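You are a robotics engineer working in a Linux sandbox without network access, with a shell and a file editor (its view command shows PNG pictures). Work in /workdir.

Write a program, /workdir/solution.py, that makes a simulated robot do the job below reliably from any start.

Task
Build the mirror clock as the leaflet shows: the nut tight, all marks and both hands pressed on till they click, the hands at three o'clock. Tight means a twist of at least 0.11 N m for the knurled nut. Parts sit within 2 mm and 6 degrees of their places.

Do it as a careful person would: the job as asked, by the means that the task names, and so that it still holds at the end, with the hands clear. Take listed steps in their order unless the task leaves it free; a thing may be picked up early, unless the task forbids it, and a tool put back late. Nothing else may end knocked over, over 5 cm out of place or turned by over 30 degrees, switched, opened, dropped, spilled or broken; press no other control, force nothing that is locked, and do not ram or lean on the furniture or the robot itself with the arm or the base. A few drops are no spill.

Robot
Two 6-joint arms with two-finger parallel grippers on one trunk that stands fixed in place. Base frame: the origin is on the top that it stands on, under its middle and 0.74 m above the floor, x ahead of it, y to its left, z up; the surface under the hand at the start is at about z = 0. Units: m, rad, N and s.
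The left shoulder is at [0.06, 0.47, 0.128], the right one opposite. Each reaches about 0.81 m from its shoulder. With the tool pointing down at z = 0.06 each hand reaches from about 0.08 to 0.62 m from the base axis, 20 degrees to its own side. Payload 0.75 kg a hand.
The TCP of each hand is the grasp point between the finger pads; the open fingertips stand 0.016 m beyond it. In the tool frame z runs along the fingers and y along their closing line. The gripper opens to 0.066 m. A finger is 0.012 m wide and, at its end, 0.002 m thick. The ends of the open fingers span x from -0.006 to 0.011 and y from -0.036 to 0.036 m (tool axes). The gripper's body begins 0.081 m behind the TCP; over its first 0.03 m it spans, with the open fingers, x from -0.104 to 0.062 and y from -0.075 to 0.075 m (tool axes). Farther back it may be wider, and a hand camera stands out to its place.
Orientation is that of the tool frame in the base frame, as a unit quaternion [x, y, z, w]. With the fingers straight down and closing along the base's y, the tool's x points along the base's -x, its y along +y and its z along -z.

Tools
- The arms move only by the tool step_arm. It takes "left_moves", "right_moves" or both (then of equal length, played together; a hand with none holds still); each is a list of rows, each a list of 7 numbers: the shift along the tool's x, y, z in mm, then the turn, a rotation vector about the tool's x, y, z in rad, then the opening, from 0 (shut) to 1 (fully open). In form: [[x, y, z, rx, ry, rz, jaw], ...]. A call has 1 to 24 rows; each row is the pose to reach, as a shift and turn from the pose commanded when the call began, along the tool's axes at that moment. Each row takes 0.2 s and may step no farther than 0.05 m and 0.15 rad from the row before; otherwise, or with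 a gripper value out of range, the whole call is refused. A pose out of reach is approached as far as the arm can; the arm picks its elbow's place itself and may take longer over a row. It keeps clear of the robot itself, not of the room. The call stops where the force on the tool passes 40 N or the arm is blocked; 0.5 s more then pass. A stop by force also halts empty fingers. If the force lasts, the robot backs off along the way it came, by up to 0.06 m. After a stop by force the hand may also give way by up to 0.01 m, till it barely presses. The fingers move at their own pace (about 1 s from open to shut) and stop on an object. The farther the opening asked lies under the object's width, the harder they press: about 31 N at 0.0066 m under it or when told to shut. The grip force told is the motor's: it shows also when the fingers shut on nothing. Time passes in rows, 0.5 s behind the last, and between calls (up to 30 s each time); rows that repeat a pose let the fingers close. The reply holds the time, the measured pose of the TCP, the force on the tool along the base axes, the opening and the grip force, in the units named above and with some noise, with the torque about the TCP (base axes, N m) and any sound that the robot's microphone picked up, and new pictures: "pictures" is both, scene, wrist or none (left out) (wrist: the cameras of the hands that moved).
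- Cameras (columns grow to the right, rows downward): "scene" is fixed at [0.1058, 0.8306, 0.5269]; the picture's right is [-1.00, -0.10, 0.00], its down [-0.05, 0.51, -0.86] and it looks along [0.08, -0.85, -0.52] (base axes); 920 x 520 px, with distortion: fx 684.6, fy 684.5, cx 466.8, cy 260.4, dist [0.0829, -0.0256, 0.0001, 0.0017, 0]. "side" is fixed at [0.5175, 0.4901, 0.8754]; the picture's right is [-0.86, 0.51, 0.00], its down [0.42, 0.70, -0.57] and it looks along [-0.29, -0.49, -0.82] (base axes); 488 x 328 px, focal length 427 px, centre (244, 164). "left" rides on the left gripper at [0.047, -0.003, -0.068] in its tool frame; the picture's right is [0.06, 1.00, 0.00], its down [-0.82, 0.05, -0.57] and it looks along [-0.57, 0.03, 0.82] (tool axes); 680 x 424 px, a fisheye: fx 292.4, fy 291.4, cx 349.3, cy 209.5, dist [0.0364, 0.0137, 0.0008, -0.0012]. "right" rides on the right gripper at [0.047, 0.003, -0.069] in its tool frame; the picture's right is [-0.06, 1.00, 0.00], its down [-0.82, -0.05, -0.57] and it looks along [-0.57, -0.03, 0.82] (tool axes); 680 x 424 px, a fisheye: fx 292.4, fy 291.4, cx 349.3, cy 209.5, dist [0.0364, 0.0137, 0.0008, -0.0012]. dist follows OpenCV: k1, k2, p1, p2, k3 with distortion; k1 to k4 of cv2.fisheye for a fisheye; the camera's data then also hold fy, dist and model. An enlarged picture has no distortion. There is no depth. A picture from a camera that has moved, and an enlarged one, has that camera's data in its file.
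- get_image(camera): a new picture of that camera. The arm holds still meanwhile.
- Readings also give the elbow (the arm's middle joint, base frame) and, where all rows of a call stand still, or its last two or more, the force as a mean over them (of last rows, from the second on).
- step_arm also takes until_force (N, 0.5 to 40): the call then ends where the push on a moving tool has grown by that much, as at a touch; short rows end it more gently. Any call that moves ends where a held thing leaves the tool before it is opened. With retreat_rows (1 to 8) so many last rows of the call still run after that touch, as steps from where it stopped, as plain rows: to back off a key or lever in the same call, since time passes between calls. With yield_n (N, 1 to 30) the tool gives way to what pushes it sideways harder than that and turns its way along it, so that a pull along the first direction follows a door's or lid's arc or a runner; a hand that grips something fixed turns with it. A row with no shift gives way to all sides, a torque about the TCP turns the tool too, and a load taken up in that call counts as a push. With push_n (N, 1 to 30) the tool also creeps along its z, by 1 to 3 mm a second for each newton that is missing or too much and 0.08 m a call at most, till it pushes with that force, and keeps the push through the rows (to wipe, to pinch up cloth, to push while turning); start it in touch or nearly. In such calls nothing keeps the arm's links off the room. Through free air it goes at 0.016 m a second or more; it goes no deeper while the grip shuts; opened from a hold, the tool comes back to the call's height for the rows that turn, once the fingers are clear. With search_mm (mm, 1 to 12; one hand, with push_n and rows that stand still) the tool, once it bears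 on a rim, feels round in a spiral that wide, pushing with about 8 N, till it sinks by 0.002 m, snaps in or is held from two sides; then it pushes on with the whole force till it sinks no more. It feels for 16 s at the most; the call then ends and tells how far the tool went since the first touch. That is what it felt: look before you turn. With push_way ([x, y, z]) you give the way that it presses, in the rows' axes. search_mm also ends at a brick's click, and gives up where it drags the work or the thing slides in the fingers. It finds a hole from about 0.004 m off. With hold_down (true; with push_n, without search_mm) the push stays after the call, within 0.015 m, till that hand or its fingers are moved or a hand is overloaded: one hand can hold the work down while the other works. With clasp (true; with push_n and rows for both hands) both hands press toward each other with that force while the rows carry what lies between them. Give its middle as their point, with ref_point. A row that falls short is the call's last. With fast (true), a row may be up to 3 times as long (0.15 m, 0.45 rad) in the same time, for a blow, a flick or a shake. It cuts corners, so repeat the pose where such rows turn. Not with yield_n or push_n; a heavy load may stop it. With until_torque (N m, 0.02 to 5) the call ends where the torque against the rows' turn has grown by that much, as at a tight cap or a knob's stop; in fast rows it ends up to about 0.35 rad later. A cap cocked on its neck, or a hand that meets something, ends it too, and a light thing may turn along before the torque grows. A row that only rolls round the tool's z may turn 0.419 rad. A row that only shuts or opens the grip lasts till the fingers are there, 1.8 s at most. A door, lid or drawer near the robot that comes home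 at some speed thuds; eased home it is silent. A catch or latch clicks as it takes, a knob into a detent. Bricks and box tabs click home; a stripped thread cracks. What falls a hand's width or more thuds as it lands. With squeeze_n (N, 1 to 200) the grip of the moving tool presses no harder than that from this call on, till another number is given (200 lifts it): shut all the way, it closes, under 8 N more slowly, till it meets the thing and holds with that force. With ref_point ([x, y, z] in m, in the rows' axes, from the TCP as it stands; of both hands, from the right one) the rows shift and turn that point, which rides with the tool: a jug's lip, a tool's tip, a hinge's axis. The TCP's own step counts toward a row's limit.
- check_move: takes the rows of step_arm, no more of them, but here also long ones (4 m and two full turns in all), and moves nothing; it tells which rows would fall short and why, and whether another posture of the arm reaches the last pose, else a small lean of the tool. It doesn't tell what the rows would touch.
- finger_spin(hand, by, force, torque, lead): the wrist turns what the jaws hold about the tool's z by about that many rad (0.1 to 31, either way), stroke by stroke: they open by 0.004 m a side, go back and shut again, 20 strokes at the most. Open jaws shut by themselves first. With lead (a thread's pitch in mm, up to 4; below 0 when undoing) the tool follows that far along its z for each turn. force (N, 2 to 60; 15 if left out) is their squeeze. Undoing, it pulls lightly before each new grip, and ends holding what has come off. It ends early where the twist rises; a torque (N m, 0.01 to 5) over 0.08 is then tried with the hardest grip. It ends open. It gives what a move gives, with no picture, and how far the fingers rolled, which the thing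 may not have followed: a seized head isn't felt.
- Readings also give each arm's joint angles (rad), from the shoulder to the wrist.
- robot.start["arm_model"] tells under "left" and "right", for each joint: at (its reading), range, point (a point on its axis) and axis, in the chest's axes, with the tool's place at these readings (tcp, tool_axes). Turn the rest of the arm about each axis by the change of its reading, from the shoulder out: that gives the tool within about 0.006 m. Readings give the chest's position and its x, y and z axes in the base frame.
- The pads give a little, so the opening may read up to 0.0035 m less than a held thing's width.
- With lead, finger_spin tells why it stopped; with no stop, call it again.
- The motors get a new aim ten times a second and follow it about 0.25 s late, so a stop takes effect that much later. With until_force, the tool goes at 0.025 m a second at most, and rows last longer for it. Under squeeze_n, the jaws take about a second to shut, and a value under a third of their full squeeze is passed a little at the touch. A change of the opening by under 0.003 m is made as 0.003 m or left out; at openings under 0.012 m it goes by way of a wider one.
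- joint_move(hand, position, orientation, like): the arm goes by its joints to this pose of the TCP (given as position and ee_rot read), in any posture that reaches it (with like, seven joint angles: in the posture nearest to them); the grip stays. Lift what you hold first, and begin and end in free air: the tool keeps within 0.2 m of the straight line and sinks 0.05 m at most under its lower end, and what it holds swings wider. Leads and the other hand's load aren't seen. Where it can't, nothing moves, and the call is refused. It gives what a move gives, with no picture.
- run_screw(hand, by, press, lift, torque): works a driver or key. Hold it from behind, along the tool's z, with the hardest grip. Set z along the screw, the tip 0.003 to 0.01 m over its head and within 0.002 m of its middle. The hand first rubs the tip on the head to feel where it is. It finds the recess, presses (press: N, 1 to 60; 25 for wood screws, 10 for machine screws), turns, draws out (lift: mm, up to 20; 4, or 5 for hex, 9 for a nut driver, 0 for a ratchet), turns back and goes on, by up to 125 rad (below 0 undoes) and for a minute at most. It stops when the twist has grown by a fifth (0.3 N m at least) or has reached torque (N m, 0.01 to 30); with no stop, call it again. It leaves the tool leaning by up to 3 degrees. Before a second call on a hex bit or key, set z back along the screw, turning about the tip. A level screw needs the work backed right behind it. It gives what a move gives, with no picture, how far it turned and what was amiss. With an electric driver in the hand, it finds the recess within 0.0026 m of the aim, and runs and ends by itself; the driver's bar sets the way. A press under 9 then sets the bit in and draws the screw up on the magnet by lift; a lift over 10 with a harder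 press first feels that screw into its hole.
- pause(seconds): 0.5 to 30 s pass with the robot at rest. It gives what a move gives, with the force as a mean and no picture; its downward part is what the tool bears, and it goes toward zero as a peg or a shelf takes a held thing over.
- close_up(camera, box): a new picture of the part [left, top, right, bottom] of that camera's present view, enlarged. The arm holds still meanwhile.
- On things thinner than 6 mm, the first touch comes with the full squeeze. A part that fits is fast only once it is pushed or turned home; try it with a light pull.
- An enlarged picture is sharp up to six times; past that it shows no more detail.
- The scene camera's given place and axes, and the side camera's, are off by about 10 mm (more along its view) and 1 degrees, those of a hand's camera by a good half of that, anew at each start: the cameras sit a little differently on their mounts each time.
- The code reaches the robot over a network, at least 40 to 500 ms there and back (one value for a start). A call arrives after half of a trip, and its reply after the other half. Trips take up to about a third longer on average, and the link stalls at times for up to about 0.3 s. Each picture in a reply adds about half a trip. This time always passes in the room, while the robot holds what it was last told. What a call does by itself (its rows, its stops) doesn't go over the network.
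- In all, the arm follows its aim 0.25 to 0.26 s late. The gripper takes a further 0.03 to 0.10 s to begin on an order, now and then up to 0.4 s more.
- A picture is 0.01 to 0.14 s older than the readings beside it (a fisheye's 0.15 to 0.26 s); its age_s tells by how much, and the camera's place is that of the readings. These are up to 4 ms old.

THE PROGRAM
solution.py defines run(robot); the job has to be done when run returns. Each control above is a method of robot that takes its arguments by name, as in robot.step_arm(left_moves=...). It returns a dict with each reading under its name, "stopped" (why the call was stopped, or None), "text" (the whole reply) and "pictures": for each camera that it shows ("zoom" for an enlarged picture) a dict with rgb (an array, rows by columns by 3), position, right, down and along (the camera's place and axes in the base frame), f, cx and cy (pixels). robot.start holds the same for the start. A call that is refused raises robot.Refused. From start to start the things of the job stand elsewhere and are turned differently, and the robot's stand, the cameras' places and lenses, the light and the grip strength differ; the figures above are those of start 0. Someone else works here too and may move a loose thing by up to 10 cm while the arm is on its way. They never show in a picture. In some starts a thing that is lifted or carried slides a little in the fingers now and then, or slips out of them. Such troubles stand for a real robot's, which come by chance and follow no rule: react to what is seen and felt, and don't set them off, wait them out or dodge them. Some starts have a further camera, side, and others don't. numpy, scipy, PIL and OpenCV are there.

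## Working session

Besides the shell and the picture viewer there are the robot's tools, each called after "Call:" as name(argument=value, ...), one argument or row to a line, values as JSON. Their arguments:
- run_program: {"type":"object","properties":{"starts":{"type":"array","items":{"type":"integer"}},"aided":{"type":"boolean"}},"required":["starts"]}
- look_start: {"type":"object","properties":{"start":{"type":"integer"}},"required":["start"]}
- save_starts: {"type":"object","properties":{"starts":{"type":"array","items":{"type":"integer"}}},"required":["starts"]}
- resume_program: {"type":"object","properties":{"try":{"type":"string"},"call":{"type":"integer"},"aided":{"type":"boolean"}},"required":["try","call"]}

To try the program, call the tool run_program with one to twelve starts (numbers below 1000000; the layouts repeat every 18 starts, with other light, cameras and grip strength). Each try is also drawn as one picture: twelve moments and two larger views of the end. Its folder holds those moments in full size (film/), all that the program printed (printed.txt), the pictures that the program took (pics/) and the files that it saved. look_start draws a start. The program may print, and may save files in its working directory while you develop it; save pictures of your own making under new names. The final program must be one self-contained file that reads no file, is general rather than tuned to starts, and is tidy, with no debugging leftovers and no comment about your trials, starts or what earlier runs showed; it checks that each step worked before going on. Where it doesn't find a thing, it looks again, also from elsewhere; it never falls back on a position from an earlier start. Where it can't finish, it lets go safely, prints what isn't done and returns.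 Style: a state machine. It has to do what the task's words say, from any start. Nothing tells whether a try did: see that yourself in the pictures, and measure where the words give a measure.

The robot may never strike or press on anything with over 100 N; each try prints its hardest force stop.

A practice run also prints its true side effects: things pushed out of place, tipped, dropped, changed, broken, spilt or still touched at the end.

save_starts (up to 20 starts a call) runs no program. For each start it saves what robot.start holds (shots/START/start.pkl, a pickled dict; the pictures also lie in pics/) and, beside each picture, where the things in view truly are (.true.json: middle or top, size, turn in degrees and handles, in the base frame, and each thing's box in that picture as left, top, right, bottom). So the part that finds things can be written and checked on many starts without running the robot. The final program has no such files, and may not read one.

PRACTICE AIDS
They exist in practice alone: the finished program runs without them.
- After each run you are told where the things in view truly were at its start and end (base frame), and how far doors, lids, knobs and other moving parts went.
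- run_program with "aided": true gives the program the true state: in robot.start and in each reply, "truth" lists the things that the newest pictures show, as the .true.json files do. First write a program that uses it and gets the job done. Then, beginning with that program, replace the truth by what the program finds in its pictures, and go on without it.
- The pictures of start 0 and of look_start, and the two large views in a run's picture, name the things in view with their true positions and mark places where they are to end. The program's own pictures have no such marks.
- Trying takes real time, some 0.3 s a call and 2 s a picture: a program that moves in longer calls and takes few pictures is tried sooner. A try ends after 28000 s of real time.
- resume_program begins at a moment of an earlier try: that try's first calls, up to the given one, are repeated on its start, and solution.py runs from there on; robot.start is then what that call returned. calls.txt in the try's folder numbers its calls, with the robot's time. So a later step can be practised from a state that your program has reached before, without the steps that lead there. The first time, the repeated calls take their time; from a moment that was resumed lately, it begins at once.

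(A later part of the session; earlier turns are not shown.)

```bash
cd /workdir && sed -n 395,495p runs/020_start13/log.txt | cut -c1-210
```

```text
   roll q5 -2.573 torque [-0.12, 0.08, -0.09]
  [266 step_ r t378 w1072 n1]  [304.1 -63.1  75.9] F [2.4, 1.7, -5.1] w 0.0368 0.0  
  [268 get_image pic61]
dial [307.1, -67.0, 36.9] t0.3 y-0.1
  [269 close_up pic62]
measure nut s0.88 [307.1, -67.2, 47.4] t0.5 y0.5 guess-off [0.0, -0.2, -0.4, 0.9, 7.7, 10.3]
seated [0.0, -0.2, 0.4] t0.4 y0.6
  [270 step_ r t380 w1079 n2]  [302.4 -62.5  69.9] F [3.9, 7.9, 1.5] w 0.0368 0.0  
   settled off [-0.5, -0.3, -1.7, 5.8, 1.8, 0.7]
  [271 step_ r t381 w1081 n2]  [302.5 -62.2  67.1] F [4.8, 6.8, 0.5] w 0.0368 0.0  
   settled off [-0.4, 0.1, 0.5, 12.1, 1.2, -3.2]
  [272 step_ r t382 w1086 n1]  [303.  -62.2  66.9] F [5.6, 10.0, 2.4] w 0.0238 33.2  
  [273 step_ r t383 w1091 n3]  [303.  -62.2  66.8] F [-2.3, -4.1, 5.7] w 0.0238 33.1  
   bear 4 off [0.1, 0.1, 0.6, 12.6, -0.7, -1.2]
  [274 step_ r t389 w1120 n24] {'until_torque': 0.07} [302.9 -61.2  66.3] F [1.3, 2.7, 1.7] w 0.0238 33.2 stopped in row 14 (right hand): the torque grew by the amount asked; t 
   roll q5 -1.569 torque [-0.11, 0.13, -0.21]
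  [275 step_ r t390 w1127 n3]  [303.  -60.9  67.1] F [-2.4, -5.0, -7.9] w 0.0238 33.2  
   bear 0 off [0.1, 0.3, 0.8, 1.9, -0.5, 6.3]
  [276 step_ r t391 w1130 n1]  [304.6 -58.2  70.4] F [3.3, 6.9, -2.6] w 0.0368 0.1  
  [277 step_ r t392 w1133 n3]  [305.8 -56.1  87.5] F [-0.1, 1.5, -5.7] w 0.0368 0.0  
  [278 joint r t393 w1134 n0] {'like': [1.037, 0.442, 0.0, 1.422, -0.005, 1.216, -1.587]} [306.4 -55.   88.9] F [-1.1, -1.6, -1.3] w 0.0368 0.1  
  [279 step_ r t394 w1137 n3]  [306.7 -54.6  89. ] F [2.5, 3.7, 1.1] w 0.0368 0.0  
   roll q5 -2.566 torque [-0.06, 0.07, -0.12]
  [280 step_ r t395 w1139 n3]  [303.  -61.1  84.7] F [0.3, 1.6, 3.8] w 0.0368 0.1  
  [282 get_image pic63]
dial [307.3, -66.6, 36.4] t0.3 y0.0
  [283 close_up pic64]
measure nut s0.87 [307.1, -66.8, 47.0] t1.1 y-3.0 guess-off [-0.1, -0.3, 0.1, -7.5, 14.0, -52.3]
seated [-0.1, -0.3, 0.5] t0.9 y-3.0
  [284 step_ r t398 w1146 n2]  [302.2 -62.3  70.8] F [3.2, 6.5, 1.2] w 0.0368 0.1  
   settled off [0.8, 0.4, -0.4, 22.3, -17.1, 0.4]
  [285 step_ r t398 w1148 n2]  [301.1 -61.9  66.5] F [-6.5, -8.6, 0.8] w 0.0368 0.1  
   settled off [-0.6, 0.6, 0.3, 8.2, 0.3, 4.9]
  [286 step_ r t400 w1153 n1]  [301.5 -62.7  66.5] F [-5.6, -9.8, -0.2] w 0.0238 33.2  
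  [287 step_ r t401 w1158 n3]  [301.5 -62.7  66.3] F [3.5, 4.6, 12.6] w 0.0238 32.6  
   bear 4 off [-0.3, -0.3, 0.6, 1.5, 2.8, 4.9]
  [288 step_ r t402 w1165 n16] {'until_torque': 0.15} [301.5 -62.6  66.4] F [0.4, 0.6, 0.9] w 0.0238 33.0 stopped in row 3 (right hand): the torque grew by the amount asked; th 
   roll q5 -2.534 torque [-0.11, 0.06, -0.26]
  [289 step_ r t403 w1172 n3]  [301.5 -62.7  66.6] F [0.1, 0.4, -7.2] w 0.0238 32.7  
   bear 0 off [-0.0, -0.1, 0.2, 0.1, 0.1, 10.2]
  [290 step_ r t404 w1175 n1]  [301.8 -61.7  68. ] F [0.4, 1.0, -5.1] w 0.0368 0.1  
  [291 step_ r t405 w1177 n3]  [303.3 -59.3  85.9] F [0.0, 0.8, -6.0] w 0.0368 0.0  
  [292 joint r t406 w1179 n0] {'like': [1.035, 0.447, 0.0, 1.421, 0.002, 1.237, -2.546]} [304.  -58.4  86.3] F [1.2, 2.7, -0.3] w 0.0368 0.0  
== straighten r nut t406 call292 w1179
  [293 step_ r t411 w1188 n22]  [299.8 -67.5 105.5] F [6.0, 11.5, 0.3] w 0.0658 0.0  
  [295 get_image pic65]
dial [307.1, -66.9, 36.4] t0.0 y0.1
  [296 close_up pic66]
measure rosette s0.88 [306.3, -66.4, 37.3] t0.2 y9.8 guess-off [-0.8, 0.5, 0.8, -2.6, 1.4, 168.1]
seated [-0.8, 0.5, 0.8] t0.2 y9.6
  [297 step_ r t417 w1204 n22]  [304.1 -60.2  84.7] F [0.8, 2.1, 3.3] w 0.0378 0.1  
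  [299 get_image pic67]
dial [307.1, -66.5, 36.7] t0.3 y0.2
  [300 close_up pic68]
measure nut s0.88 [307.1, -66.7, 47.2] t1.0 y2.3 guess-off [-0.0, -0.3, 0.5, -5.7, 12.9, 37.5]
seated [-0.0, -0.3, 0.5] t0.8 y2.1
  [301 step_ r t420 w1211 n2]  [303.2 -61.2  74.5] F [2.8, 4.5, 2.3] w 0.0378 0.1  
  [302 step_ r t421 w1213 n2]  [301.5 -61.1  72.9] F [-5.2, -9.5, -1.1] w 0.0378 0.0  
   settled off [-0.1, 1.3, 1.4, 5.3, 3.7, 0.2]
  [303 step_ r t422 w1215 n2]  [301.  -62.1  65.1] F [4.1, 6.5, 1.0] w 0.0378 0.1  
  [304 step_ r t423 w1216 n2]  [303.  -62.1  66.9] F [-1.8, -5.0, -2.8] w 0.0378 0.0  
  [305 step_ r t424 w1218 n2]  [300.8 -62.9  67.2] F [2.2, 2.7, -0.3] w 0.0378 0.1  
   settled off [-0.9, -0.6, 0.7, 1.0, 4.8, 2.1]
  [306 step_ r t425 w1221 n1]  [300.8 -63.   67.1] F [2.9, 4.8, 0.0] w 0.0237 33.7  
  [307 step_ r t426 w1226 n3]  [300.8 -63.   67. ] F [0.8, 1.3, 11.8] w 0.0237 33.0  
   bear 4 off [-0.9, -0.7, 1.0, 1.0, 4.8, 2.1]
  [308 step_ r t429 w1239 n11]  [302.  -63.9  66.1] F [3.5, 4.1, 12.8] w 0.0237 32.9  
   roll q5 -2.974 torque [-0.16, 0.11, -0.24]
  [309 step_ r t430 w1244 n3]  [302.  -63.9  66.3] F [-2.5, -4.9, -1.1] w 0.0237 33.2  
   bear 0 off [-0.0, 0.0, 0.2, 0.0, 0.0, 2.7]
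  [310 step_ r t431 w1247 n1]  [302.1 -63.9  66.3] F [-3.6, -5.3, -0.6] w 0.0367 0.1  
  [311 step_ r t432 w1248 n3]  [302.4 -63.3  74.6] F [-0.6, 0.1, -4.9] w 0.0367 0.1  
  grasp r c0.1 [306.3, -66.0, 41.0] t0.3 y45.8 head-0.22 w0.0523 held [-0.0, 0.0, -3.5] t0.4 y-36.0
  [312 step_ r t437 w1257 n24]  [297.3 -67.5  97.5] F [1.4, 0.1, -5.1] w 0.0657 0.0  
  [313 step_ r t438 w1259 n3]  [296.9 -67.9 100.1] F [2.6, 2.4, -3.1] w 0.0657 0.2  
  [315 get_image pic69]
  [316 close_up pic70]
measure rosette s0.87 [306.2, -66.5, 37.2] t0.3 y9.8 guess-off [-0.1, -0.4, -0.3, 3.3, -2.7, -0.3]
  grasp r c0.0 [306.2, -66.4, 40.7] t0.2 y45.8 head-0.22 w0.0523 held [-0.0, 0.0, -3.5] t0.2 y-36.0
  [317 step_ r t441 w1266 n4]  [303.2 -57.2  73.8] F [1.8, 1.1, 3.5] w 0.0657 0.1  
  [318 step_ r t442 w1267 n2]  [304.8 -58.5  67.2] F [2.3, 4.9, 1.4] w 0.0657 0.2  
   settled off [0.2, 0.5, 0.1, 10.0, -16.1, 4.2]
  [319 step_ r t443 w1268 n2]  [304.  -59.3  52.2] F [-0.6, -0.8, 3.3] w 0.0657 0.0  
  [320 step_ r t444 w1270 n2]  [305.5 -56.8  58.8] F [-3.7, -7.8, -1.6] w 0.0657 0.1  
  [321 step_ r t445 w1271 n2]  [306.7 -57.3  57.5] F [1.6, 2.6, 2.7] w 0.0657 0.0  
   settled off [1.9, 1.6, 1.5, -2.7, -6.1, -3.0]
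  [322 step_ r t447 w1277 n1]  [306.5 -57.5  57.1] F [2.0, 4.1, 3.8] w 0.0508 32.5  
  [324 get_image pic71]
dial [307.0, -67.0, 37.0] t0.1 y0.1
  [325 close_up pic72]
measure rosette s0.79 [306.4, -66.4, 37.2] t0.2 y9.8 guess-off [0.4, 0.6, -0.3, 10.6, 3.4, 2.8]
held [-1.5, 0.2, -4.9] t0.6 y-35.8
  [326 step_ r t450 w1299 n5]  [305.3 -58.7  56.2] F [3.0, 1.7, 7.7] w 0.0513 33.4  
   bear 2 off [-1.9, 0.2, -1.0, -2.0, -1.5, 42.3]
  [327 step_ r t451 w1306 n3]  [305.2 -58.7  56.2] F [0.9, 0.6, 1.6] w 0.0513 32.7  
   bear 0 off [-0.1, -0.0, 0.0, 0.0, -0.0, -0.0]
  [328 step_ r t452 w1309 n1]  [305.2 -58.7  56.3] F [0.1, 0.9, -1.4] w 0.0644 0.1  
  [329 step_ r t453 w1312 n3]  [304.8 -59.3  71.5] F [0.4, 0.4, -5.3] w 0.0644 0.0  
== screw r nut t453 call329 w1312
  [330 step_ r t455 w1316 n8]  [305.6 -57.8  75. ] F [0.6, 1.6, -3.5] w 0.0644 0.0  
   roll q5 -2.56 torque [0.15, -0.04, -0.1]
```

```bash
cd /workdir && sed -n 441,480p runs/020_start15/log.txt | cut -c1-260; sed -n 552,583p runs/020_start15/log.txt | cut -c1-200
```

```text
== straighten r nut t503 call297 w1426
  [298 step_ r t508 w1436 n23]  [251.7 -25.8 104.7] F [6.1, 13.5, 0.1] w 0.0658 0.0  
  [300 get_image pic61]
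dial [257.3, -21.2, 36.6] t0.0 y1.3
  [301 close_up pic62]
measure rosette s0.83 [257.0, -21.1, 37.7] t0.5 y11.2 guess-off [-0.3, 0.2, 1.1, -6.7, 6.8, 173.6]
seated [-0.3, 0.2, 1.1] t0.5 y9.9
  [302 step_ r t516 w1454 n23]  [256.2 -19.5  84.6] F [0.2, 2.4, 3.3] w 0.038 0.1  
  [304 get_image pic63]
dial [257.0, -21.1, 36.7] t0.3 y1.3
  [305 close_up pic64]
measure nut s0.88 [257.0, -21.3, 47.0] t0.5 y-1.3 guess-off [0.0, -0.2, 0.3, -1.7, 4.7, -44.7]
seated [0.0, -0.2, 0.3] t0.3 y-2.6
  [306 step_ r t520 w1463 n2]  [255.5 -22.2  72. ] F [2.8, 4.6, 1.9] w 0.038 0.0  
   settled off [0.1, 1.0, 1.8, 19.8, -8.3, -1.1]
  [307 step_ r t521 w1466 n2]  [255.4 -24.4  63.6] F [3.2, 8.2, 1.1] w 0.038 0.0  
  [308 step_ r t522 w1468 n2]  [255.  -23.8  65.1] F [-2.5, -5.3, -1.7] w 0.038 0.1  
   settled off [-0.3, -0.6, -0.1, 21.0, -12.2, -1.5]
  [309 step_ r t524 w1472 n1]  [254.8 -23.3  65.6] F [-2.6, -5.2, -0.2] w 0.0239 33.0  
  [310 step_ r t525 w1479 n3]  [254.5 -23.7  65.7] F [-3.2, -6.7, 6.5] w 0.0239 32.3  
   bear 4 off [-1.0, -0.7, 0.7, 5.2, -2.7, 1.3]
  [311 step_ r t528 w1493 n11]  [255.3 -24.6  65.2] F [-2.5, -5.6, 7.0] w 0.0239 32.9  
   roll q5 -3.019 torque [0.13, 0.03, -0.27]
!! straighten Trouble('a pose is out of reach')
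nut, straighten: a pose is out of reach
== recover r nut t528 call311 w1493
  [312 step_ r t530 w1502 n4]  [253.6 -28.9  80.1] F [-0.7, -2.8, -8.8] w 0.0239 33.0  
== carry r nut t530 call312 w1502
seating [256.8, -21.5, 50.7] t0.6 y65.3
  [313 step_ r t536 w1530 n24]  [259.4 -22.3 100.6] F [-5.0, -12.2, -6.3] w 0.0239 33.0  
  [314 step_ r t537 w1534 n1]  [259.  -22.  102.6] F [-3.7, -9.4, -4.6] w 0.0239 33.0  
  [316 get_image pic65]
!! carry Trouble('the dial is not in sight')
nut, carry: the dial is not in sight
== recover r nut t537 call316 w1544
  [317 step_ r t540 w1552 n2]  [258.1 -23.4 113.4] F [0.3, 0.8, -8.6] w 0.0239 32.9  
== find_dial r nut t540 call317 w1552
  [318 step_ r t542 w1564 n7]  [239.5 -62.4 196.6] F [4.4, 8.8, -2.8] w 0.0239 32.6  
  [320 get_image pic66]
!! find_dial Trouble('the dial is not in sight')
== give_up r nut t601 call360 w1863
== set_down r nut t601 call360 w1863
spot [228.9, -72.4, 41.0] t0.0 y60.0 part [229.1, -72.0, 37.0] t0.3 y-154.0
  [361 step_ r t606 w1879 n9]  [231.7 -71.6  67.9] F [0.1, -0.3, 1.1] w 0.0239 33.3  
  [363 get_image pic77]
dial [229.3, -74.8, 37.5] t0.4 y-176.0
  [364 close_up pic78]
measure nut s0.90 [229.4, -74.6, 47.1] t0.7 y-155.0 guess-off [0.3, 0.3, -0.8, -4.5, 12.2, -16.3]
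held [0.1, -0.1, -4.8] t0.9 y145.1
spot [233.3, -132.6, 42.4] t0.0 y60.0 part [233.4, -132.6, 37.5] t0.9 y-154.9
  [365 step_ r t611 w1915 n6]  [ 235.2 -129.6   66.3] F [1.9, 6.9, -0.2] w 0.0237 32.7  
  [366 step_ r t612 w1922 n2]  [ 235.1 -129.8   66.2] F [1.2, 4.6, 8.8] w 0.0239 32.6  
  [367 step_ r t614 w1930 n2]  [ 235.  -130.    66.1] F [1.3, 2.7, 11.1] w 0.0239 33.2  
   settled off [-0.6, 0.5, 4.8, 21.4, -21.0, -3.5]
  [368 step_ r t615 w1938 n3]  [ 235.1 -129.8   66. ] F [-2.5, -3.1, 5.9] w 0.0239 33.3  
   bear 2.5 off [-0.6, 0.5, 8.8, 10.8, -11.1, -6.1]
  [369 step_ r t616 w1947 n3]  [ 235.1 -129.8   66. ] F [-1.8, -1.3, 4.9] w 0.0239 33.3  
   bear 2.5 off [-0.6, 0.5, 8.8, 8.1, -10.3, -6.1]
  [370 step_ r t618 w1955 n3]  [ 235.1 -129.8   66. ] F [-1.8, -0.7, 5.5] w 0.0239 33.4  
   bear 2.5 off [-0.7, 0.5, 8.8, 8.1, -10.2, -6.0]
  [371 step_ r t619 w1962 n3]  [ 235.1 -129.8   66. ] F [-2.0, -1.9, 5.9] w 0.0239 32.7  
   bear 2.5 off [-0.6, 0.5, 8.8, 8.1, -10.3, -6.1]
  [372 step_ r t621 w1971 n3]  [ 235.1 -129.9   66. ] F [-1.2, -2.1, 5.2] w 0.0239 32.5  
   bear 2.5 off [-0.6, 0.4, 8.8, 8.0, -10.4, -3.3]
  [373 step_ r t622 w1979 n3]  [ 235.1 -129.8   66. ] F [2.6, 3.6, 1.0] w 0.0239 33.4  
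   bear 0 off [0.0, 0.1, 0.0, -2.8, 0.7, 0.0]
  [374 step_ r t623 w1984 n1]  [ 235.7 -129.4   66. ] F [2.4, 3.3, -0.1] w 0.0369 0.1  
  [375 step_ r t625 w1987 n3]  [ 235.9 -129.7   93.8] F [1.2, 0.5, -5.2] w 0.0369 0.1  
  [376 step_ r t626 w1990 n2]  [ 235.7 -129.7  112.1] F [0.1, 1.1, -4.5] w 0.0369 0.1  
== finish r nut t626 call376 w1990
  [377 step_ r t630 w2000 n17]  [ 315.7 -471.   187.6] F [4.0, 1.3, 1.0] w 0.0369 0.1  
Not done: nut, hour hand, minute hand
```

```bash
cd /workdir && sed -n 1,140p src/f_parts.py
```

```text
# ---------------------------------------------------------------- the parts and how they look
# Part frame: origin in the middle of the underside (of a hand's hub), z up, x along a hand's blade or to a lobe.

MAT_Z = 0.008
ROUND = np.pi / 18  # the step in which round parts are turned


def turned(*levels, count=32, phase=0.0):
    """The corners of a solid of revolution, given as (radius, height) levels."""
    return np.concatenate([ring(radius, z, count, phase) for radius, z in levels])


def blade(half_outline):
    return np.array([(x, side * y, z) for x, y in half_outline for side in (-1, 1) for z in (0.8, 2.8)])


def postures(tilts, ways, turns):
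    """Orientations to try: each tilt toward each of several ways, with each turn about the part's own axis."""
    return np.array([rot_z(way) @ rot_y(np.radians(tilt)) @ rot_z(turn - way)
                     for tilt in tilts
                     for way in (np.arange(ways) * 2 * np.pi / ways if tilt % 180 else [0])
                     for turn in (np.add(turns, way) if tilt == 90 else turns)])


class Kind:
    """A kind of part, sizes in millimetres: convex solids, inlays of another colour on top, and rims seen on top."""

    def __init__(self, name, colour, solids, inlays, rims, symmetry, orientations, width, tips):
        self.name, self.colour, self.orientations = name, colour, orientations
        self.solids, self.inlays, self.rims = ([0.001 * np.asarray(x) for x in group] for group in (solids, inlays, rims))
        self.corners = np.concatenate(self.solids)
        self.height = self.corners[:, 2].max()
        self.middle = np.array([0, 0, self.height / 2])
        self.centre = (self.corners.min(0) + self.corners.max(0)) / 2
        self.radius = np.linalg.norm(self.corners - self.centre, axis=1).max()
        self.turns = np.array([pose(rot_z(a)) for a in np.arange(0, 6.28, symmetry)])  # those that leave it the same
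        self.is_mark, self.is_hand = name.endswith('mark'), name.endswith('hand')
        skews = (0.15, 0.3, 0.45) if self.is_hand else (0.2,) if symmetry > ROUND else ()
        self.skews = [pose(rot_z(a)) for a in (0, *np.outer(skews, [1, -1]).ravel())]  # those by which it may be off
        self.width = 0.001 * width  # between the fingers
        self.tips = 0.001 * tips  # how high above its underside the fingertips take it
        self.cloud = np.r_[self.corners[::3], np.linspace(self.middle, self.corners[self.corners[:, 0].argmax()], 12)]


def round_mark(colour):
    return Kind(colour + ' mark', colour, [turned((10.4, 0), (11, 0.6), (11, 15.1), (10.1, 16))], [ring(4.6, 16, 32)], [],
                ROUND, postures((0, 20, 40, 90, 180), 18, [0]), 22, 8)


def clock_hand(name, colour, hub, stem, leaf, rims):
    return Kind(name, colour, [turned((7, 0), (8, 1), *hub), blade(stem), blade(leaf)], [], rims,
                2 * np.pi, None, 16.5, 3.5)


YELLOW, GREEN = round_mark('yellow'), round_mark('green')
RED = Kind('red mark', 'red', [turned((13.3, 0), (14.15, 0.6), (14.15, 15.4), (13.3, 16), count=4, phase=np.pi / 4)],
           [ring(5.65, 16, 4, np.pi / 4)], [], np.pi / 2,
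           postures((0, 20, 40, 90, 180), 18, np.radians(np.arange(0, 90, 10))), 20, 8)
ROSETTE = Kind('rosette', 'orange', [turned((22.3, 0), (23, 0.7), (23, 9.2))]
               + [turned((5.9, 0), (6.63, 0.7), (6.63, 9.3), (6, 10), count=16) + lobe for lobe in ring(21.1, 0, 10)],
               [ring(2.6, 10, 12) + dot for dot in ring(22.15, 0, 10)], [], np.pi / 5,
               postures((0, 15), 12, np.radians(np.arange(0, 36, 4))), 52.3, 3.5)
NUT = Kind('nut', 'yellow', [turned((12.2, 0), (12.8, 0.7), (12.8, 8.4), (12.05, 9.2))], [],
           [ring(5.27, 9.2, 32), ring(12.05, 9.2, 32)], ROUND, postures((0, 20, 40, 90), 12, [0]), 25, 3.5)
HOUR_HAND = clock_hand('hour hand', 'white', [(8, 9.7), (7.7, 10)], [(6, 3), (32.7, 1.93)],
                       [(31.7, 1.93), (37, 4.4), (42.9, 6.5), (48.7, 5.75), (56, 0.5)], [ring(2.55, 10, 24)])
MINUTE_HAND = clock_hand('minute hand', 'yellow', [(8.05, 10), (7.5, 10.5), (5, 12), (1.5, 13)], [(6, 3.1), (57.8, 1.87)],
                         [(56.8, 1.87), (61.9, 3.33), (67.5, 4.62), (73, 3.9), (80, 0.5)], [])
KINDS = [RED, YELLOW, GREEN, ROSETTE, NUT, HOUR_HAND, MINUTE_HAND]


def tones(rgb, blur):
    """Per pixel: red over green, green over blue and brightness, as logarithms."""
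    c = np.log(cv2.GaussianBlur(rgb.astype(np.float32), (0, 0), blur) + 8)
    return np.dstack([c[..., 0] - c[..., 1], c[..., 1] - c[..., 2], c[..., 1]])


def table_tones(picture):
    red, yellow, light = np.moveaxis(tones(picture.rgb, 0.6), -1, 0)
    wood = (red > -0.05) & (red < 0.42) & (yellow > 0.08) & (yellow < 0.62) & (light > 4)
    return [np.median(x[wood]) for x in (red, yellow, light)] if wood.mean() > 0.05 else (0.2, 0.3, 4.9)


def colour_masks(picture):
    """For each colour of part, the pixels that have it."""
    red, yellow, light = np.moveaxis(tones(picture.rgb, 0.6 if picture.fisheye else 1.5), -1, 0)
    red_0, yellow_0, light_0 = table_tones(picture.whole)
    warm, pale = red - red_0 - 0.55 * (yellow - yellow_0), red_0 + yellow_0 - red - yellow
    return {'red': (warm > 0.17) & (yellow > -0.1) & (yellow < 0.12 + 0.3 * red) & (light > 2.7),
            'orange': (warm > 0.08) & (yellow > 0.2 + 0.3 * red) & (red > red_0 + 0.18) & (light > 3.3),
            'green': (warm < -0.25) & (red < red_0 - 0.2) & (yellow > 0.02) & (light > 3.2),
            'yellow': (warm < -0.06) & (yellow > yellow_0 + 0.24) & (red > -0.12) & (light > 3.3),
            'white': (pale > 0.1) & (pale < 0.5) & (red > red_0 - 0.25) & (light > light_0 - (0.3 if picture.fisheye else 0.55))}


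class Blob:
    """A patch of one colour, measured as if it lay on the table, or on the dial where it is seen against that."""

    def __init__(self, colour, contour, picture, camera, dial):
        self.colour, self.contour = colour, contour
        off_axis = norm(picture.on_plane(camera, contour, dial[2, 3] + 0.006).mean(0)[:2] - dial[:2, 3])
        radii = np.linalg.norm(picture.on_plane(camera, contour, dial[2, 3]) - dial[:3, 3], axis=1)
        self.on_rim = np.mean(np.abs(radii - DIAL_RADIUS) < 0.012) > 0.65
        z = dial[2, 3] + 0.006 if off_axis < DIAL_RADIUS else MAT_Z + 0.006
        self.outline = picture.on_plane(camera, contour, z)
        flat = self.outline[:, :2].astype(np.float32)
        (x, y), sides, _ = cv2.minAreaRect(flat)
        self.place = np.array([x, y, z])
        self.distance = norm(self.place - camera[:3, 3])
        self.area, self.length, self.width = cv2.contourArea(flat), max(sides), min(sides)
        self.uncut = bool(picture.inside(contour, 3).all())
        self.kinds = [kind for kind in KINDS if kind.colour == colour and self.may_be(kind)]

    def may_be(self, kind):
        if kind.is_hand:
            return 0.7 < self.length / np.ptp(kind.corners[:, 0]) < 1.4 and self.width < 0.034 and self.area > 150e-6
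        if kind is ROSETTE:
            return 0.04 < self.length < 0.085 and self.area > 500e-6
        return 0.017 < self.length < 0.05 and self.width > 0.011 and self.area > 150e-6


def stands_out(blob, picture, mask):
    """Whether a blob is filled with its colour, and is no mere shine on the table or a piece of the dial's white rim."""
    x, y, width, height = cv2.boundingRect(blob.contour.astype(np.int32))
    gap = 1.5 if picture.fisheye else 5
    window = np.s_[max(y - 15, 0):y + height + 15, max(x - 15, 0):x + width + 15]
    inside = cv2.fillPoly(np.zeros_like(mask), [blob.contour.astype(np.int32)], 1)[window]
    if mask[window][inside > 0].mean() < 0.55:
        return False
    if blob.colour != 'white':
        return True
    tone, outside = tones(picture.rgb[window], 0.6), cv2.distanceTransform(1 - inside, cv2.DIST_L2, 3)
    steps = tone[(outside > gap) & (outside < 2.7 * gap)] - np.median(tone[inside > 0], 0)
    return np.percentile(np.linalg.norm(steps, axis=1), 25) > 0.12 and not blob.on_rim


def find_blobs(picture, camera, dial):
    """The patches that may be parts."""
```

```bash
cd /workdir && for s in 13 17 12; do echo "--- $s"; awk '/^== straighten/{f=1} f' runs/020_start$s/log.txt | grep -E '^dial|^== |^seated|roll|bear 2 |stopped|measure rosette' | cut -c1-170 | head -75; done
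```

```text
--- 13
== straighten r nut t406 call292 w1179
dial [307.1, -66.9, 36.4] t0.0 y0.1
measure rosette s0.88 [306.3, -66.4, 37.3] t0.2 y9.8 guess-off [-0.8, 0.5, 0.8, -2.6, 1.4, 168.1]
seated [-0.8, 0.5, 0.8] t0.2 y9.6
dial [307.1, -66.5, 36.7] t0.3 y0.2
seated [-0.0, -0.3, 0.5] t0.8 y2.1
   roll q5 -2.974 torque [-0.16, 0.11, -0.24]
measure rosette s0.87 [306.2, -66.5, 37.2] t0.3 y9.8 guess-off [-0.1, -0.4, -0.3, 3.3, -2.7, -0.3]
dial [307.0, -67.0, 37.0] t0.1 y0.1
measure rosette s0.79 [306.4, -66.4, 37.2] t0.2 y9.8 guess-off [0.4, 0.6, -0.3, 10.6, 3.4, 2.8]
   bear 2 off [-1.9, 0.2, -1.0, -2.0, -1.5, 42.3]
== screw r nut t453 call329 w1312
   roll q5 -2.56 torque [0.15, -0.04, -0.1]
dial [306.1, -67.0, 36.6] t0.3 y-3.3
seated [0.0, -0.3, 0.2] t0.3 y1.3
  [339 step_ r t465 w1367 n24] {'until_torque': 0.07} [300.3 -61.5  64.8] F [0.1, 0.1, 2.6] w 0.0237 33.7 stopped in row 7 (right hand): the torque grew by the amount ask
   roll q5 -2.178 torque [0.12, -0.04, -0.29]
   roll q5 -2.564 torque [-0.11, 0.09, -0.11]
dial [306.0, -66.9, 36.7] t0.3 y-3.1
seated [0.0, -0.3, 0.3] t0.8 y-1.1
  [355 step_ r t480 w1421 n16] {'until_torque': 0.15} [299.2 -63.1  66.1] F [0.0, -0.2, 1.8] w 0.0241 32.9 stopped in row 4 (right hand): the torque grew by the amount as
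   roll q5 -2.48 torque [0.07, -0.02, -0.19]
== straighten r nut t484 call359 w1434
dial [306.1, -66.9, 36.5] t0.0 y-3.0
measure rosette s0.87 [305.3, -66.3, 37.3] t0.2 y6.7 guess-off [-0.9, 0.5, 0.8, -3.1, 2.1, 168.1]
seated [-0.9, 0.5, 0.8] t0.2 y9.6
dial [306.4, -66.7, 36.7] t0.3 y-3.0
seated [-0.1, -0.3, 0.5] t1.2 y-4.5
   roll q5 -2.972 torque [0.21, 0.0, -0.15]
measure rosette s0.88 [304.5, -67.4, 37.2] t0.2 y6.6 guess-off [-1.2, -1.0, -0.3, 4.2, -3.7, -1.2]
dial [305.4, -68.1, 36.8] t0.1 y-3.1
measure rosette s0.80 [304.8, -67.4, 36.8] t0.4 y6.6 guess-off [0.6, 0.7, -0.5, 5.4, -3.7, 6.3]
   bear 2 off [-0.7, 0.3, -0.6, -3.5, -6.3, 40.7]
== screw r nut t528 call392 w1586
dial [304.7, -68.2, 36.6] t0.3 y-8.1
seated [-0.0, -0.2, 0.1] t0.4 y3.5
  [405 step_ r t545 w1635 n24] {'until_torque': 0.07} [300.1 -63.6  64.7] F [0.0, 1.4, 1.7] w 0.0238 33.0 stopped in row 4 (right hand): the torque grew by the amount ask
   roll q5 -2.361 torque [-0.06, 0.05, -0.24]
   roll q5 -2.571 torque [-0.12, 0.13, -0.12]
dial [304.7, -68.3, 36.8] t0.3 y-7.8
seated [0.0, -0.2, 0.1] t0.4 y0.3
  [419 step_ r t560 w1690 n16] {'until_torque': 0.15} [298.2 -64.6  63.3] F [0.6, 1.7, 1.5] w 0.0237 33.0 stopped in row 6 (right hand): the torque grew by the amount ask
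   roll q5 -2.402 torque [0.01, 0.0, -0.27]
== straighten r nut t564 call423 w1706
dial [304.5, -69.1, 36.5] t0.0 y-7.5
measure rosette s0.87 [303.7, -68.5, 37.3] t0.1 y2.0 guess-off [-0.9, 0.5, 0.8, -2.2, 0.7, 165.9]
seated [-0.9, 0.5, 0.8] t0.1 y9.5
dial [304.5, -68.7, 36.6] t0.3 y-7.5
seated [0.0, -0.2, 0.4] t0.6 y3.0
   roll q5 -2.967 torque [0.13, -0.07, -0.34]
measure rosette s0.88 [303.7, -67.9, 37.5] t0.3 y2.0 guess-off [-0.0, 0.2, 0.1, 3.5, 0.3, -0.1]
dial [303.5, -68.5, 36.9] t0.0 y-7.5
measure rosette s0.81 [302.8, -67.9, 37.0] t0.0 y1.9 guess-off [-0.1, 0.1, -0.5, 6.2, 0.5, -7.1]
   bear 2 off [0.3, 2.1, -0.7, 3.6, -8.0, 48.2]
== screw r nut t606 call455 w1832
dial [302.9, -68.2, 36.5] t0.3 y-9.6
seated [0.1, -0.2, 0.2] t0.4 y0.4
  [464 step_ r t618 w1868 n24] {'until_torque': 0.07} [298.1 -63.7  63.6] F [0.4, 0.8, 1.5] w 0.0238 33.2 stopped in row 3 (right hand): the torque grew by the amount ask
   roll q5 -2.421 torque [-0.11, 0.01, -0.43]
   roll q5 -2.571 torque [0.06, -0.08, -0.13]
dial [303.1, -68.1, 36.5] t0.3 y-9.3
seated [0.0, -0.2, 0.2] t0.7 y-0.5
  [478 step_ r t632 w1918 n16] {'until_torque': 0.15} [296.7 -63.7  64.5] F [-0.3, 2.3, 2.3] w 0.0237 32.8 stopped in row 7 (right hand): the torque grew by the amount as
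   roll q5 -2.375 torque [-0.01, -0.03, -0.18]
== straighten r nut t637 call482 w1935
dial [303.0, -68.1, 36.5] t0.0 y-9.2
measure rosette s0.86 [302.3, -67.5, 37.3] t0.1 y0.1 guess-off [-0.8, 0.5, 0.7, -2.0, 2.0, 161.4]
seated [-0.8, 0.5, 0.7] t0.2 y9.2
== choose r nut t642 call486 w1952
== look l hour hand t647 call487 w1961 at [413.6, 115.6, 14.0]
== pick l hour hand t651 call491 w1975
== carry l hour hand t665 call503 w2006
dial [304.6, -66.2, 36.4] t0.1 y-9.2
== insert l hour hand t668 call507 w2025
dial [304.9, -66.4, 36.5] t0.1 y-9.2
--- 17
== straighten r nut t406 call266 w1143
dial [258.3, -14.5, 36.7] t0.0 y0.6
measure rosette s0.88 [257.5, -13.9, 37.7] t0.3 y10.7 guess-off [-0.8, 0.6, 1.0, -5.2, 2.5, 176.1]
seated [-0.8, 0.6, 1.0] t0.3 y10.1
dial [257.6, -14.6, 36.7] t0.1 y0.6
seated [0.1, -0.3, 0.4] t0.2 y-3.3
   roll q5 -2.964 torque [0.14, 0.03, -0.14]
measure rosette s0.91 [257.4, -14.1, 37.5] t0.1 y10.7 guess-off [0.6, -0.2, -0.2, 2.7, -4.0, 0.4]
dial [257.7, -14.7, 37.2] t0.1 y0.7
measure rosette s0.80 [257.1, -14.0, 37.4] t0.5 y10.7 guess-off [-0.0, -0.2, -0.2, 1.3, -9.9, 2.6]
   bear 2 off [-1.6, 0.4, -0.3, 2.1, -5.7, 38.9]
== screw r nut t452 call298 w1284
dial [257.1, -15.4, 36.8] t0.1 y-2.5
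seated [0.1, -0.2, 0.4] t0.2 y-1.6
  [309 step_ r t468 w1334 n24] {'until_torque': 0.07} [255.5 -15.9  68.7] F [2.2, 5.9, 1.9] w 0.0241 32.7 stopped in row 5 (right hand): the torque grew by the amount ask
   roll q5 -2.295 torque [-0.18, 0.05, -0.22]
   roll q5 -2.56 torque [-0.09, -0.03, -0.13]
dial [256.8, -15.7, 36.5] t0.1 y-2.3
seated [0.1, -0.2, 0.3] t0.1 y-0.3
  [325 step_ r t486 w1398 n16] {'until_torque': 0.15} [253.7 -17.2  68.8] F [-0.8, -0.4, 0.6] w 0.0237 32.9 stopped in row 6 (right hand): the torque grew by the amount a
   roll q5 -2.393 torque [0.01, -0.08, -0.33]
== straighten r nut t490 call329 w1414
dial [257.8, -15.7, 36.4] t0.0 y-2.0
measure rosette s0.88 [257.1, -15.1, 37.4] t0.3 y4.5 guess-off [-0.7, 0.6, 1.0, -5.7, 0.4, 112.6]
seated [-0.7, 0.6, 1.0] t0.3 y6.5
dial [257.1, -15.8, 36.7] t0.1 y-2.0
seated [-0.0, -0.3, 0.2] t0.4 y-1.3
   roll q5 -2.967 torque [0.08, -0.16, -0.11]
measure rosette s0.84 [257.1, -15.0, 37.8] t0.1 y4.5 guess-off [0.7, 0.2, 0.1, 2.7, -2.7, 0.7]
dial [257.4, -15.5, 37.2] t0.0 y-1.9
measure rosette s0.79 [256.9, -14.6, 37.3] t0.5 y4.4 guess-off [-0.1, -0.3, -0.7, 4.4, -11.3, -3.0]
   bear 2 off [-1.2, 0.4, -0.2, 1.1, -5.2, 23.0]
== screw r nut t535 call360 w1577
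   roll q5 -2.571 torque [-0.09, -0.05, -0.06]
dial [257.2, -16.1, 36.6] t0.1 y-2.2
seated [0.1, -0.2, 0.4] t0.1 y-11.8
  [373 step_ r t550 w1620 n24] {'until_torque': 0.07} [256.8 -16.3  68.7] F [1.8, 6.0, 2.7] w 0.0237 33.0 stopped in row 3 (right hand): the torque grew by the amount ask
   roll q5 -2.398 torque [-0.01, 0.06, -0.27]
   roll q5 -2.56 torque [-0.11, 0.01, -0.11]
dial [257.0, -16.0, 36.6] t0.1 y-1.9
seated [0.1, -0.3, 0.4] t0.0 y5.5
  [391 step_ r t570 w1686 n16] {'until_torque': 0.15} [254.6 -16.9  69.4] F [2.1, 6.7, 3.7] w 0.0237 32.8 stopped in row 8 (right hand): the torque grew by the amount ask
   roll q5 -2.353 torque [0.05, -0.01, -0.33]
== straighten r nut t575 call395 w1702
dial [257.7, -16.4, 36.4] t0.0 y-1.5
measure rosette s0.89 [257.1, -15.9, 37.6] t0.3 y0.4 guess-off [-0.7, 0.5, 1.1, -5.7, 1.2, 34.2]
seated [-0.7, 0.5, 1.1] t0.3 y2.0
== choose r nut t580 call399 w1719
== look l hour hand t587 call400 w1727 at [349.7, 192.9, 14.0]
== pick l hour hand t590 call404 w1739
== carry l hour hand t608 call417 w1771
dial [257.7, -15.3, 36.1] t0.1 y-1.6
== insert l hour hand t615 call422 w1797
dial [256.6, -13.2, 36.0] t0.0 y-1.6
   bear 2 off [-0.4, 0.6, 1.6, -1.3, -6.5, -2.8]
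== check l hour hand t636 call438 w1882
dial [256.4, -13.4, 35.9] t0.0 y-1.6
seated [-0.4, 0.1, 0.8] t1.0 y0.2
== choose l hour hand t638 call442 w1892
== look r minute hand t647 call443 w1904 at [343.6, -245.8, 14.0]
== pick r minute hand t650 call447 w1916
== carry r minute hand t661 call456 w1943
dial [256.2, -14.3, 36.8] t0.1 y-1.5
== insert r minute hand t669 call461 w1977
dial [255.8, -15.1, 36.4] t0.1 y-1.5
   bear 2 off [-0.6, -0.3, 1.0, 10.0, 8.4, -5.6]
== check r minute hand t685 call474 w2056
dial [256.7, -15.3, 36.0] t0.0 y-1.6
seated [-0.3, 0.1, 0.0] t0.7 y-0.2
== choose r minute hand t690 call478 w2071
== finish r minute hand t690 call478 w2071
--- 12
== straighten r nut t405 call269 w1208
dial [208.8, -15.0, 36.4] t0.0 y-0.1
measure rosette s0.89 [208.4, -14.2, 37.3] t0.3 y-9.1 guess-off [-0.5, 0.8, 0.9, -5.7, 1.5, -157.1]
seated [-0.5, 0.8, 0.9] t0.3 y-9.0
dial [208.6, -14.9, 36.8] t0.4 y-0.1
seated [0.1, -0.2, 0.4] t0.6 y-3.4
   roll q5 -2.995 torque [0.14, -0.01, -0.31]
measure rosette s0.90 [208.4, -14.7, 37.2] t0.3 y-9.1 guess-off [0.3, -0.5, -0.4, 3.5, 5.7, 0.2]
dial [209.3, -16.1, 37.0] t0.1 y0.0
measure rosette s0.82 [209.1, -15.3, 37.0] t0.2 y-9.0 guess-off [0.0, 0.1, -0.1, 18.1, 11.6, -0.1]
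   bear 2 off [-0.5, 1.6, -0.4, 6.3, 6.7, -43.6]
== screw r nut t453 call304 w1356
dial [209.3, -16.4, 36.5] t0.4 y3.3
seated [0.1, -0.3, 0.3] t0.5 y7.9
  [317 step_ r t470 w1406 n24] {'until_torque': 0.07} [206.5 -17.4  65.2] F [-1.4, 0.5, 0.6] w 0.0238 33.3 stopped in row 3 (right hand): the torque grew by the amount as
   roll q5 -2.525 torque [0.06, -0.13, -0.29]
   roll q5 -2.595 torque [-0.09, 0.12, -0.18]
dial [209.7, -17.3, 36.7] t0.3 y3.4
seated [0.2, -0.2, 0.4] t0.5 y-3.1
  [333 step_ r t485 w1462 n16] {'until_torque': 0.15} [206.3 -18.8  64.3] F [0.5, 1.3, 1.9] w 0.0238 33.5 stopped in row 3 (right hand): the torque grew by the amount ask
   roll q5 -2.532 torque [-0.05, -0.15, -0.18]
== straighten r nut t490 call337 w1477
dial [210.4, -17.7, 36.6] t0.1 y3.6
measure rosette s0.88 [209.9, -16.9, 37.4] t0.4 y-5.2 guess-off [-0.5, 0.8, 0.8, -6.6, 2.5, -154.9]
seated [-0.5, 0.8, 0.8] t0.4 y-8.9
dial [210.2, -17.9, 36.6] t0.3 y3.6
seated [0.0, -0.3, 0.5] t0.7 y-4.9
   roll q5 -2.997 torque [0.12, -0.04, -0.19]
measure rosette s0.89 [210.0, -17.2, 37.4] t0.3 y-5.2 guess-off [0.4, -0.1, -0.0, 4.5, 5.2, 0.6]
dial [210.6, -18.5, 37.1] t0.0 y3.7
measure rosette s0.82 [210.3, -17.6, 37.3] t0.1 y-5.2 guess-off [-0.0, -0.2, -0.0, -7.8, 5.5, -2.0]
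   bear 2 off [-1.0, 0.4, -0.2, -1.3, 4.3, -44.5]
== screw r nut t540 call374 w1643
   roll q5 -2.602 torque [-0.05, 0.04, -0.1]
dial [210.5, -19.3, 36.6] t0.3 y8.2
seated [0.0, -0.2, 0.2] t0.4 y4.7
  [388 step_ r t556 w1687 n24] {'until_torque': 0.07} [211.8 -18.7  62. ] F [1.5, 2.9, -2.6] w 0.0 25.4 stopped in row 4 (right hand): the force on the tool passed its li
   roll q5 -2.417 torque [-0.07, 0.12, -0.13]
   roll q5 -2.595 torque [-0.09, 0.12, -0.14]
dial [194.5, -39.6, 36.6] t0.4 y2.8
seated [0.1, -0.2, 0.6] t0.2 y-1.8
   roll q5 -2.023 torque [-0.16, 0.0, 0.12]
   roll q5 -2.597 torque [-0.06, 0.09, -0.15]
dial [194.5, -40.2, 36.8] t0.4 y2.6
seated [0.1, -0.3, 0.8] t1.0 y3.1
  [418 step_ r t598 w1836 n24] {'until_torque': 0.07} [192.4 -39.3  65.6] F [-0.2, 1.2, 1.8] w 0.0238 33.5 stopped in row 20 (right hand): the torque grew by the amount a
   roll q5 -1.148 torque [-0.03, -0.13, -0.23]
   roll q5 -2.594 torque [0.09, -0.01, -0.12]
dial [194.9, -40.2, 36.5] t0.4 y2.6
seated [0.0, -0.3, 0.6] t1.3 y1.9
   roll q5 -2.028 torque [-0.11, -0.02, 0.43]
   roll q5 -2.587 torque [-0.07, 0.06, -0.13]
dial [194.8, -41.2, 36.9] t0.4 y2.5
seated [0.0, -0.4, 0.8] t1.6 y-0.7
  [447 step_ r t631 w1954 n24] {'until_torque': 0.07} [193.2 -40.7  66.4] F [1.3, 3.5, 2.3] w 0.0235 32.2 stopped in row 3 (right hand): the torque grew by the amount ask
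   roll q5 -2.569 torque [-0.17, -0.06, -0.38]
   roll q5 -2.595 torque [0.16, 0.04, -0.15]
dial [194.7, -41.5, 36.6] t0.4 y3.0
seated [-0.0, -0.2, 0.5] t1.3 y-1.0
  [463 step_ r t647 w2013 n16] {'until_torque': 0.15} [191.2 -43.   66.4] F [0.7, 2.4, 1.3] w 0.0238 32.7 stopped in row 3 (right hand): the torque grew by the amount ask
   roll q5 -2.529 torque [-0.12, -0.14, -0.17]
== straighten r nut t652 call467 w2032
dial [195.4, -40.8, 36.6] t0.1 y3.1
measure rosette s0.89 [194.8, -41.3, 37.3] t0.3 y13.6 guess-off [-0.7, -0.4, 0.7, -5.3, -0.5, 182.9]
seated [-0.7, -0.4, 0.7] t0.3 y10.5
dial [195.3, -40.9, 36.6] t0.4 y3.1
seated [-0.1, -0.4, 0.7] t1.8 y-0.4
   roll q5 -2.998 torque [0.14, 0.01, -0.27]
measure rosette s0.90 [194.6, -41.4, 37.2] t0.3 y13.7 guess-off [-0.1, -0.1, -0.1, 5.2, 5.5, 2.4]
dial [195.4, -41.2, 37.0] t0.0 y3.3
measure rosette s0.80 [194.9, -41.6, 37.3] t0.2 y13.8 guess-off [0.1, 0.2, 0.3, 0.2, 4.7, -1.9]
   bear 2 off [-1.5, -0.8, -0.4, -4.7, -3.4, 42.1]
== screw r nut t702 call504 w2231
   roll q5 -2.592 torque [0.13, 0.02, -0.11]
dial [194.8, -41.1, 36.7] t0.4 y-1.7
```

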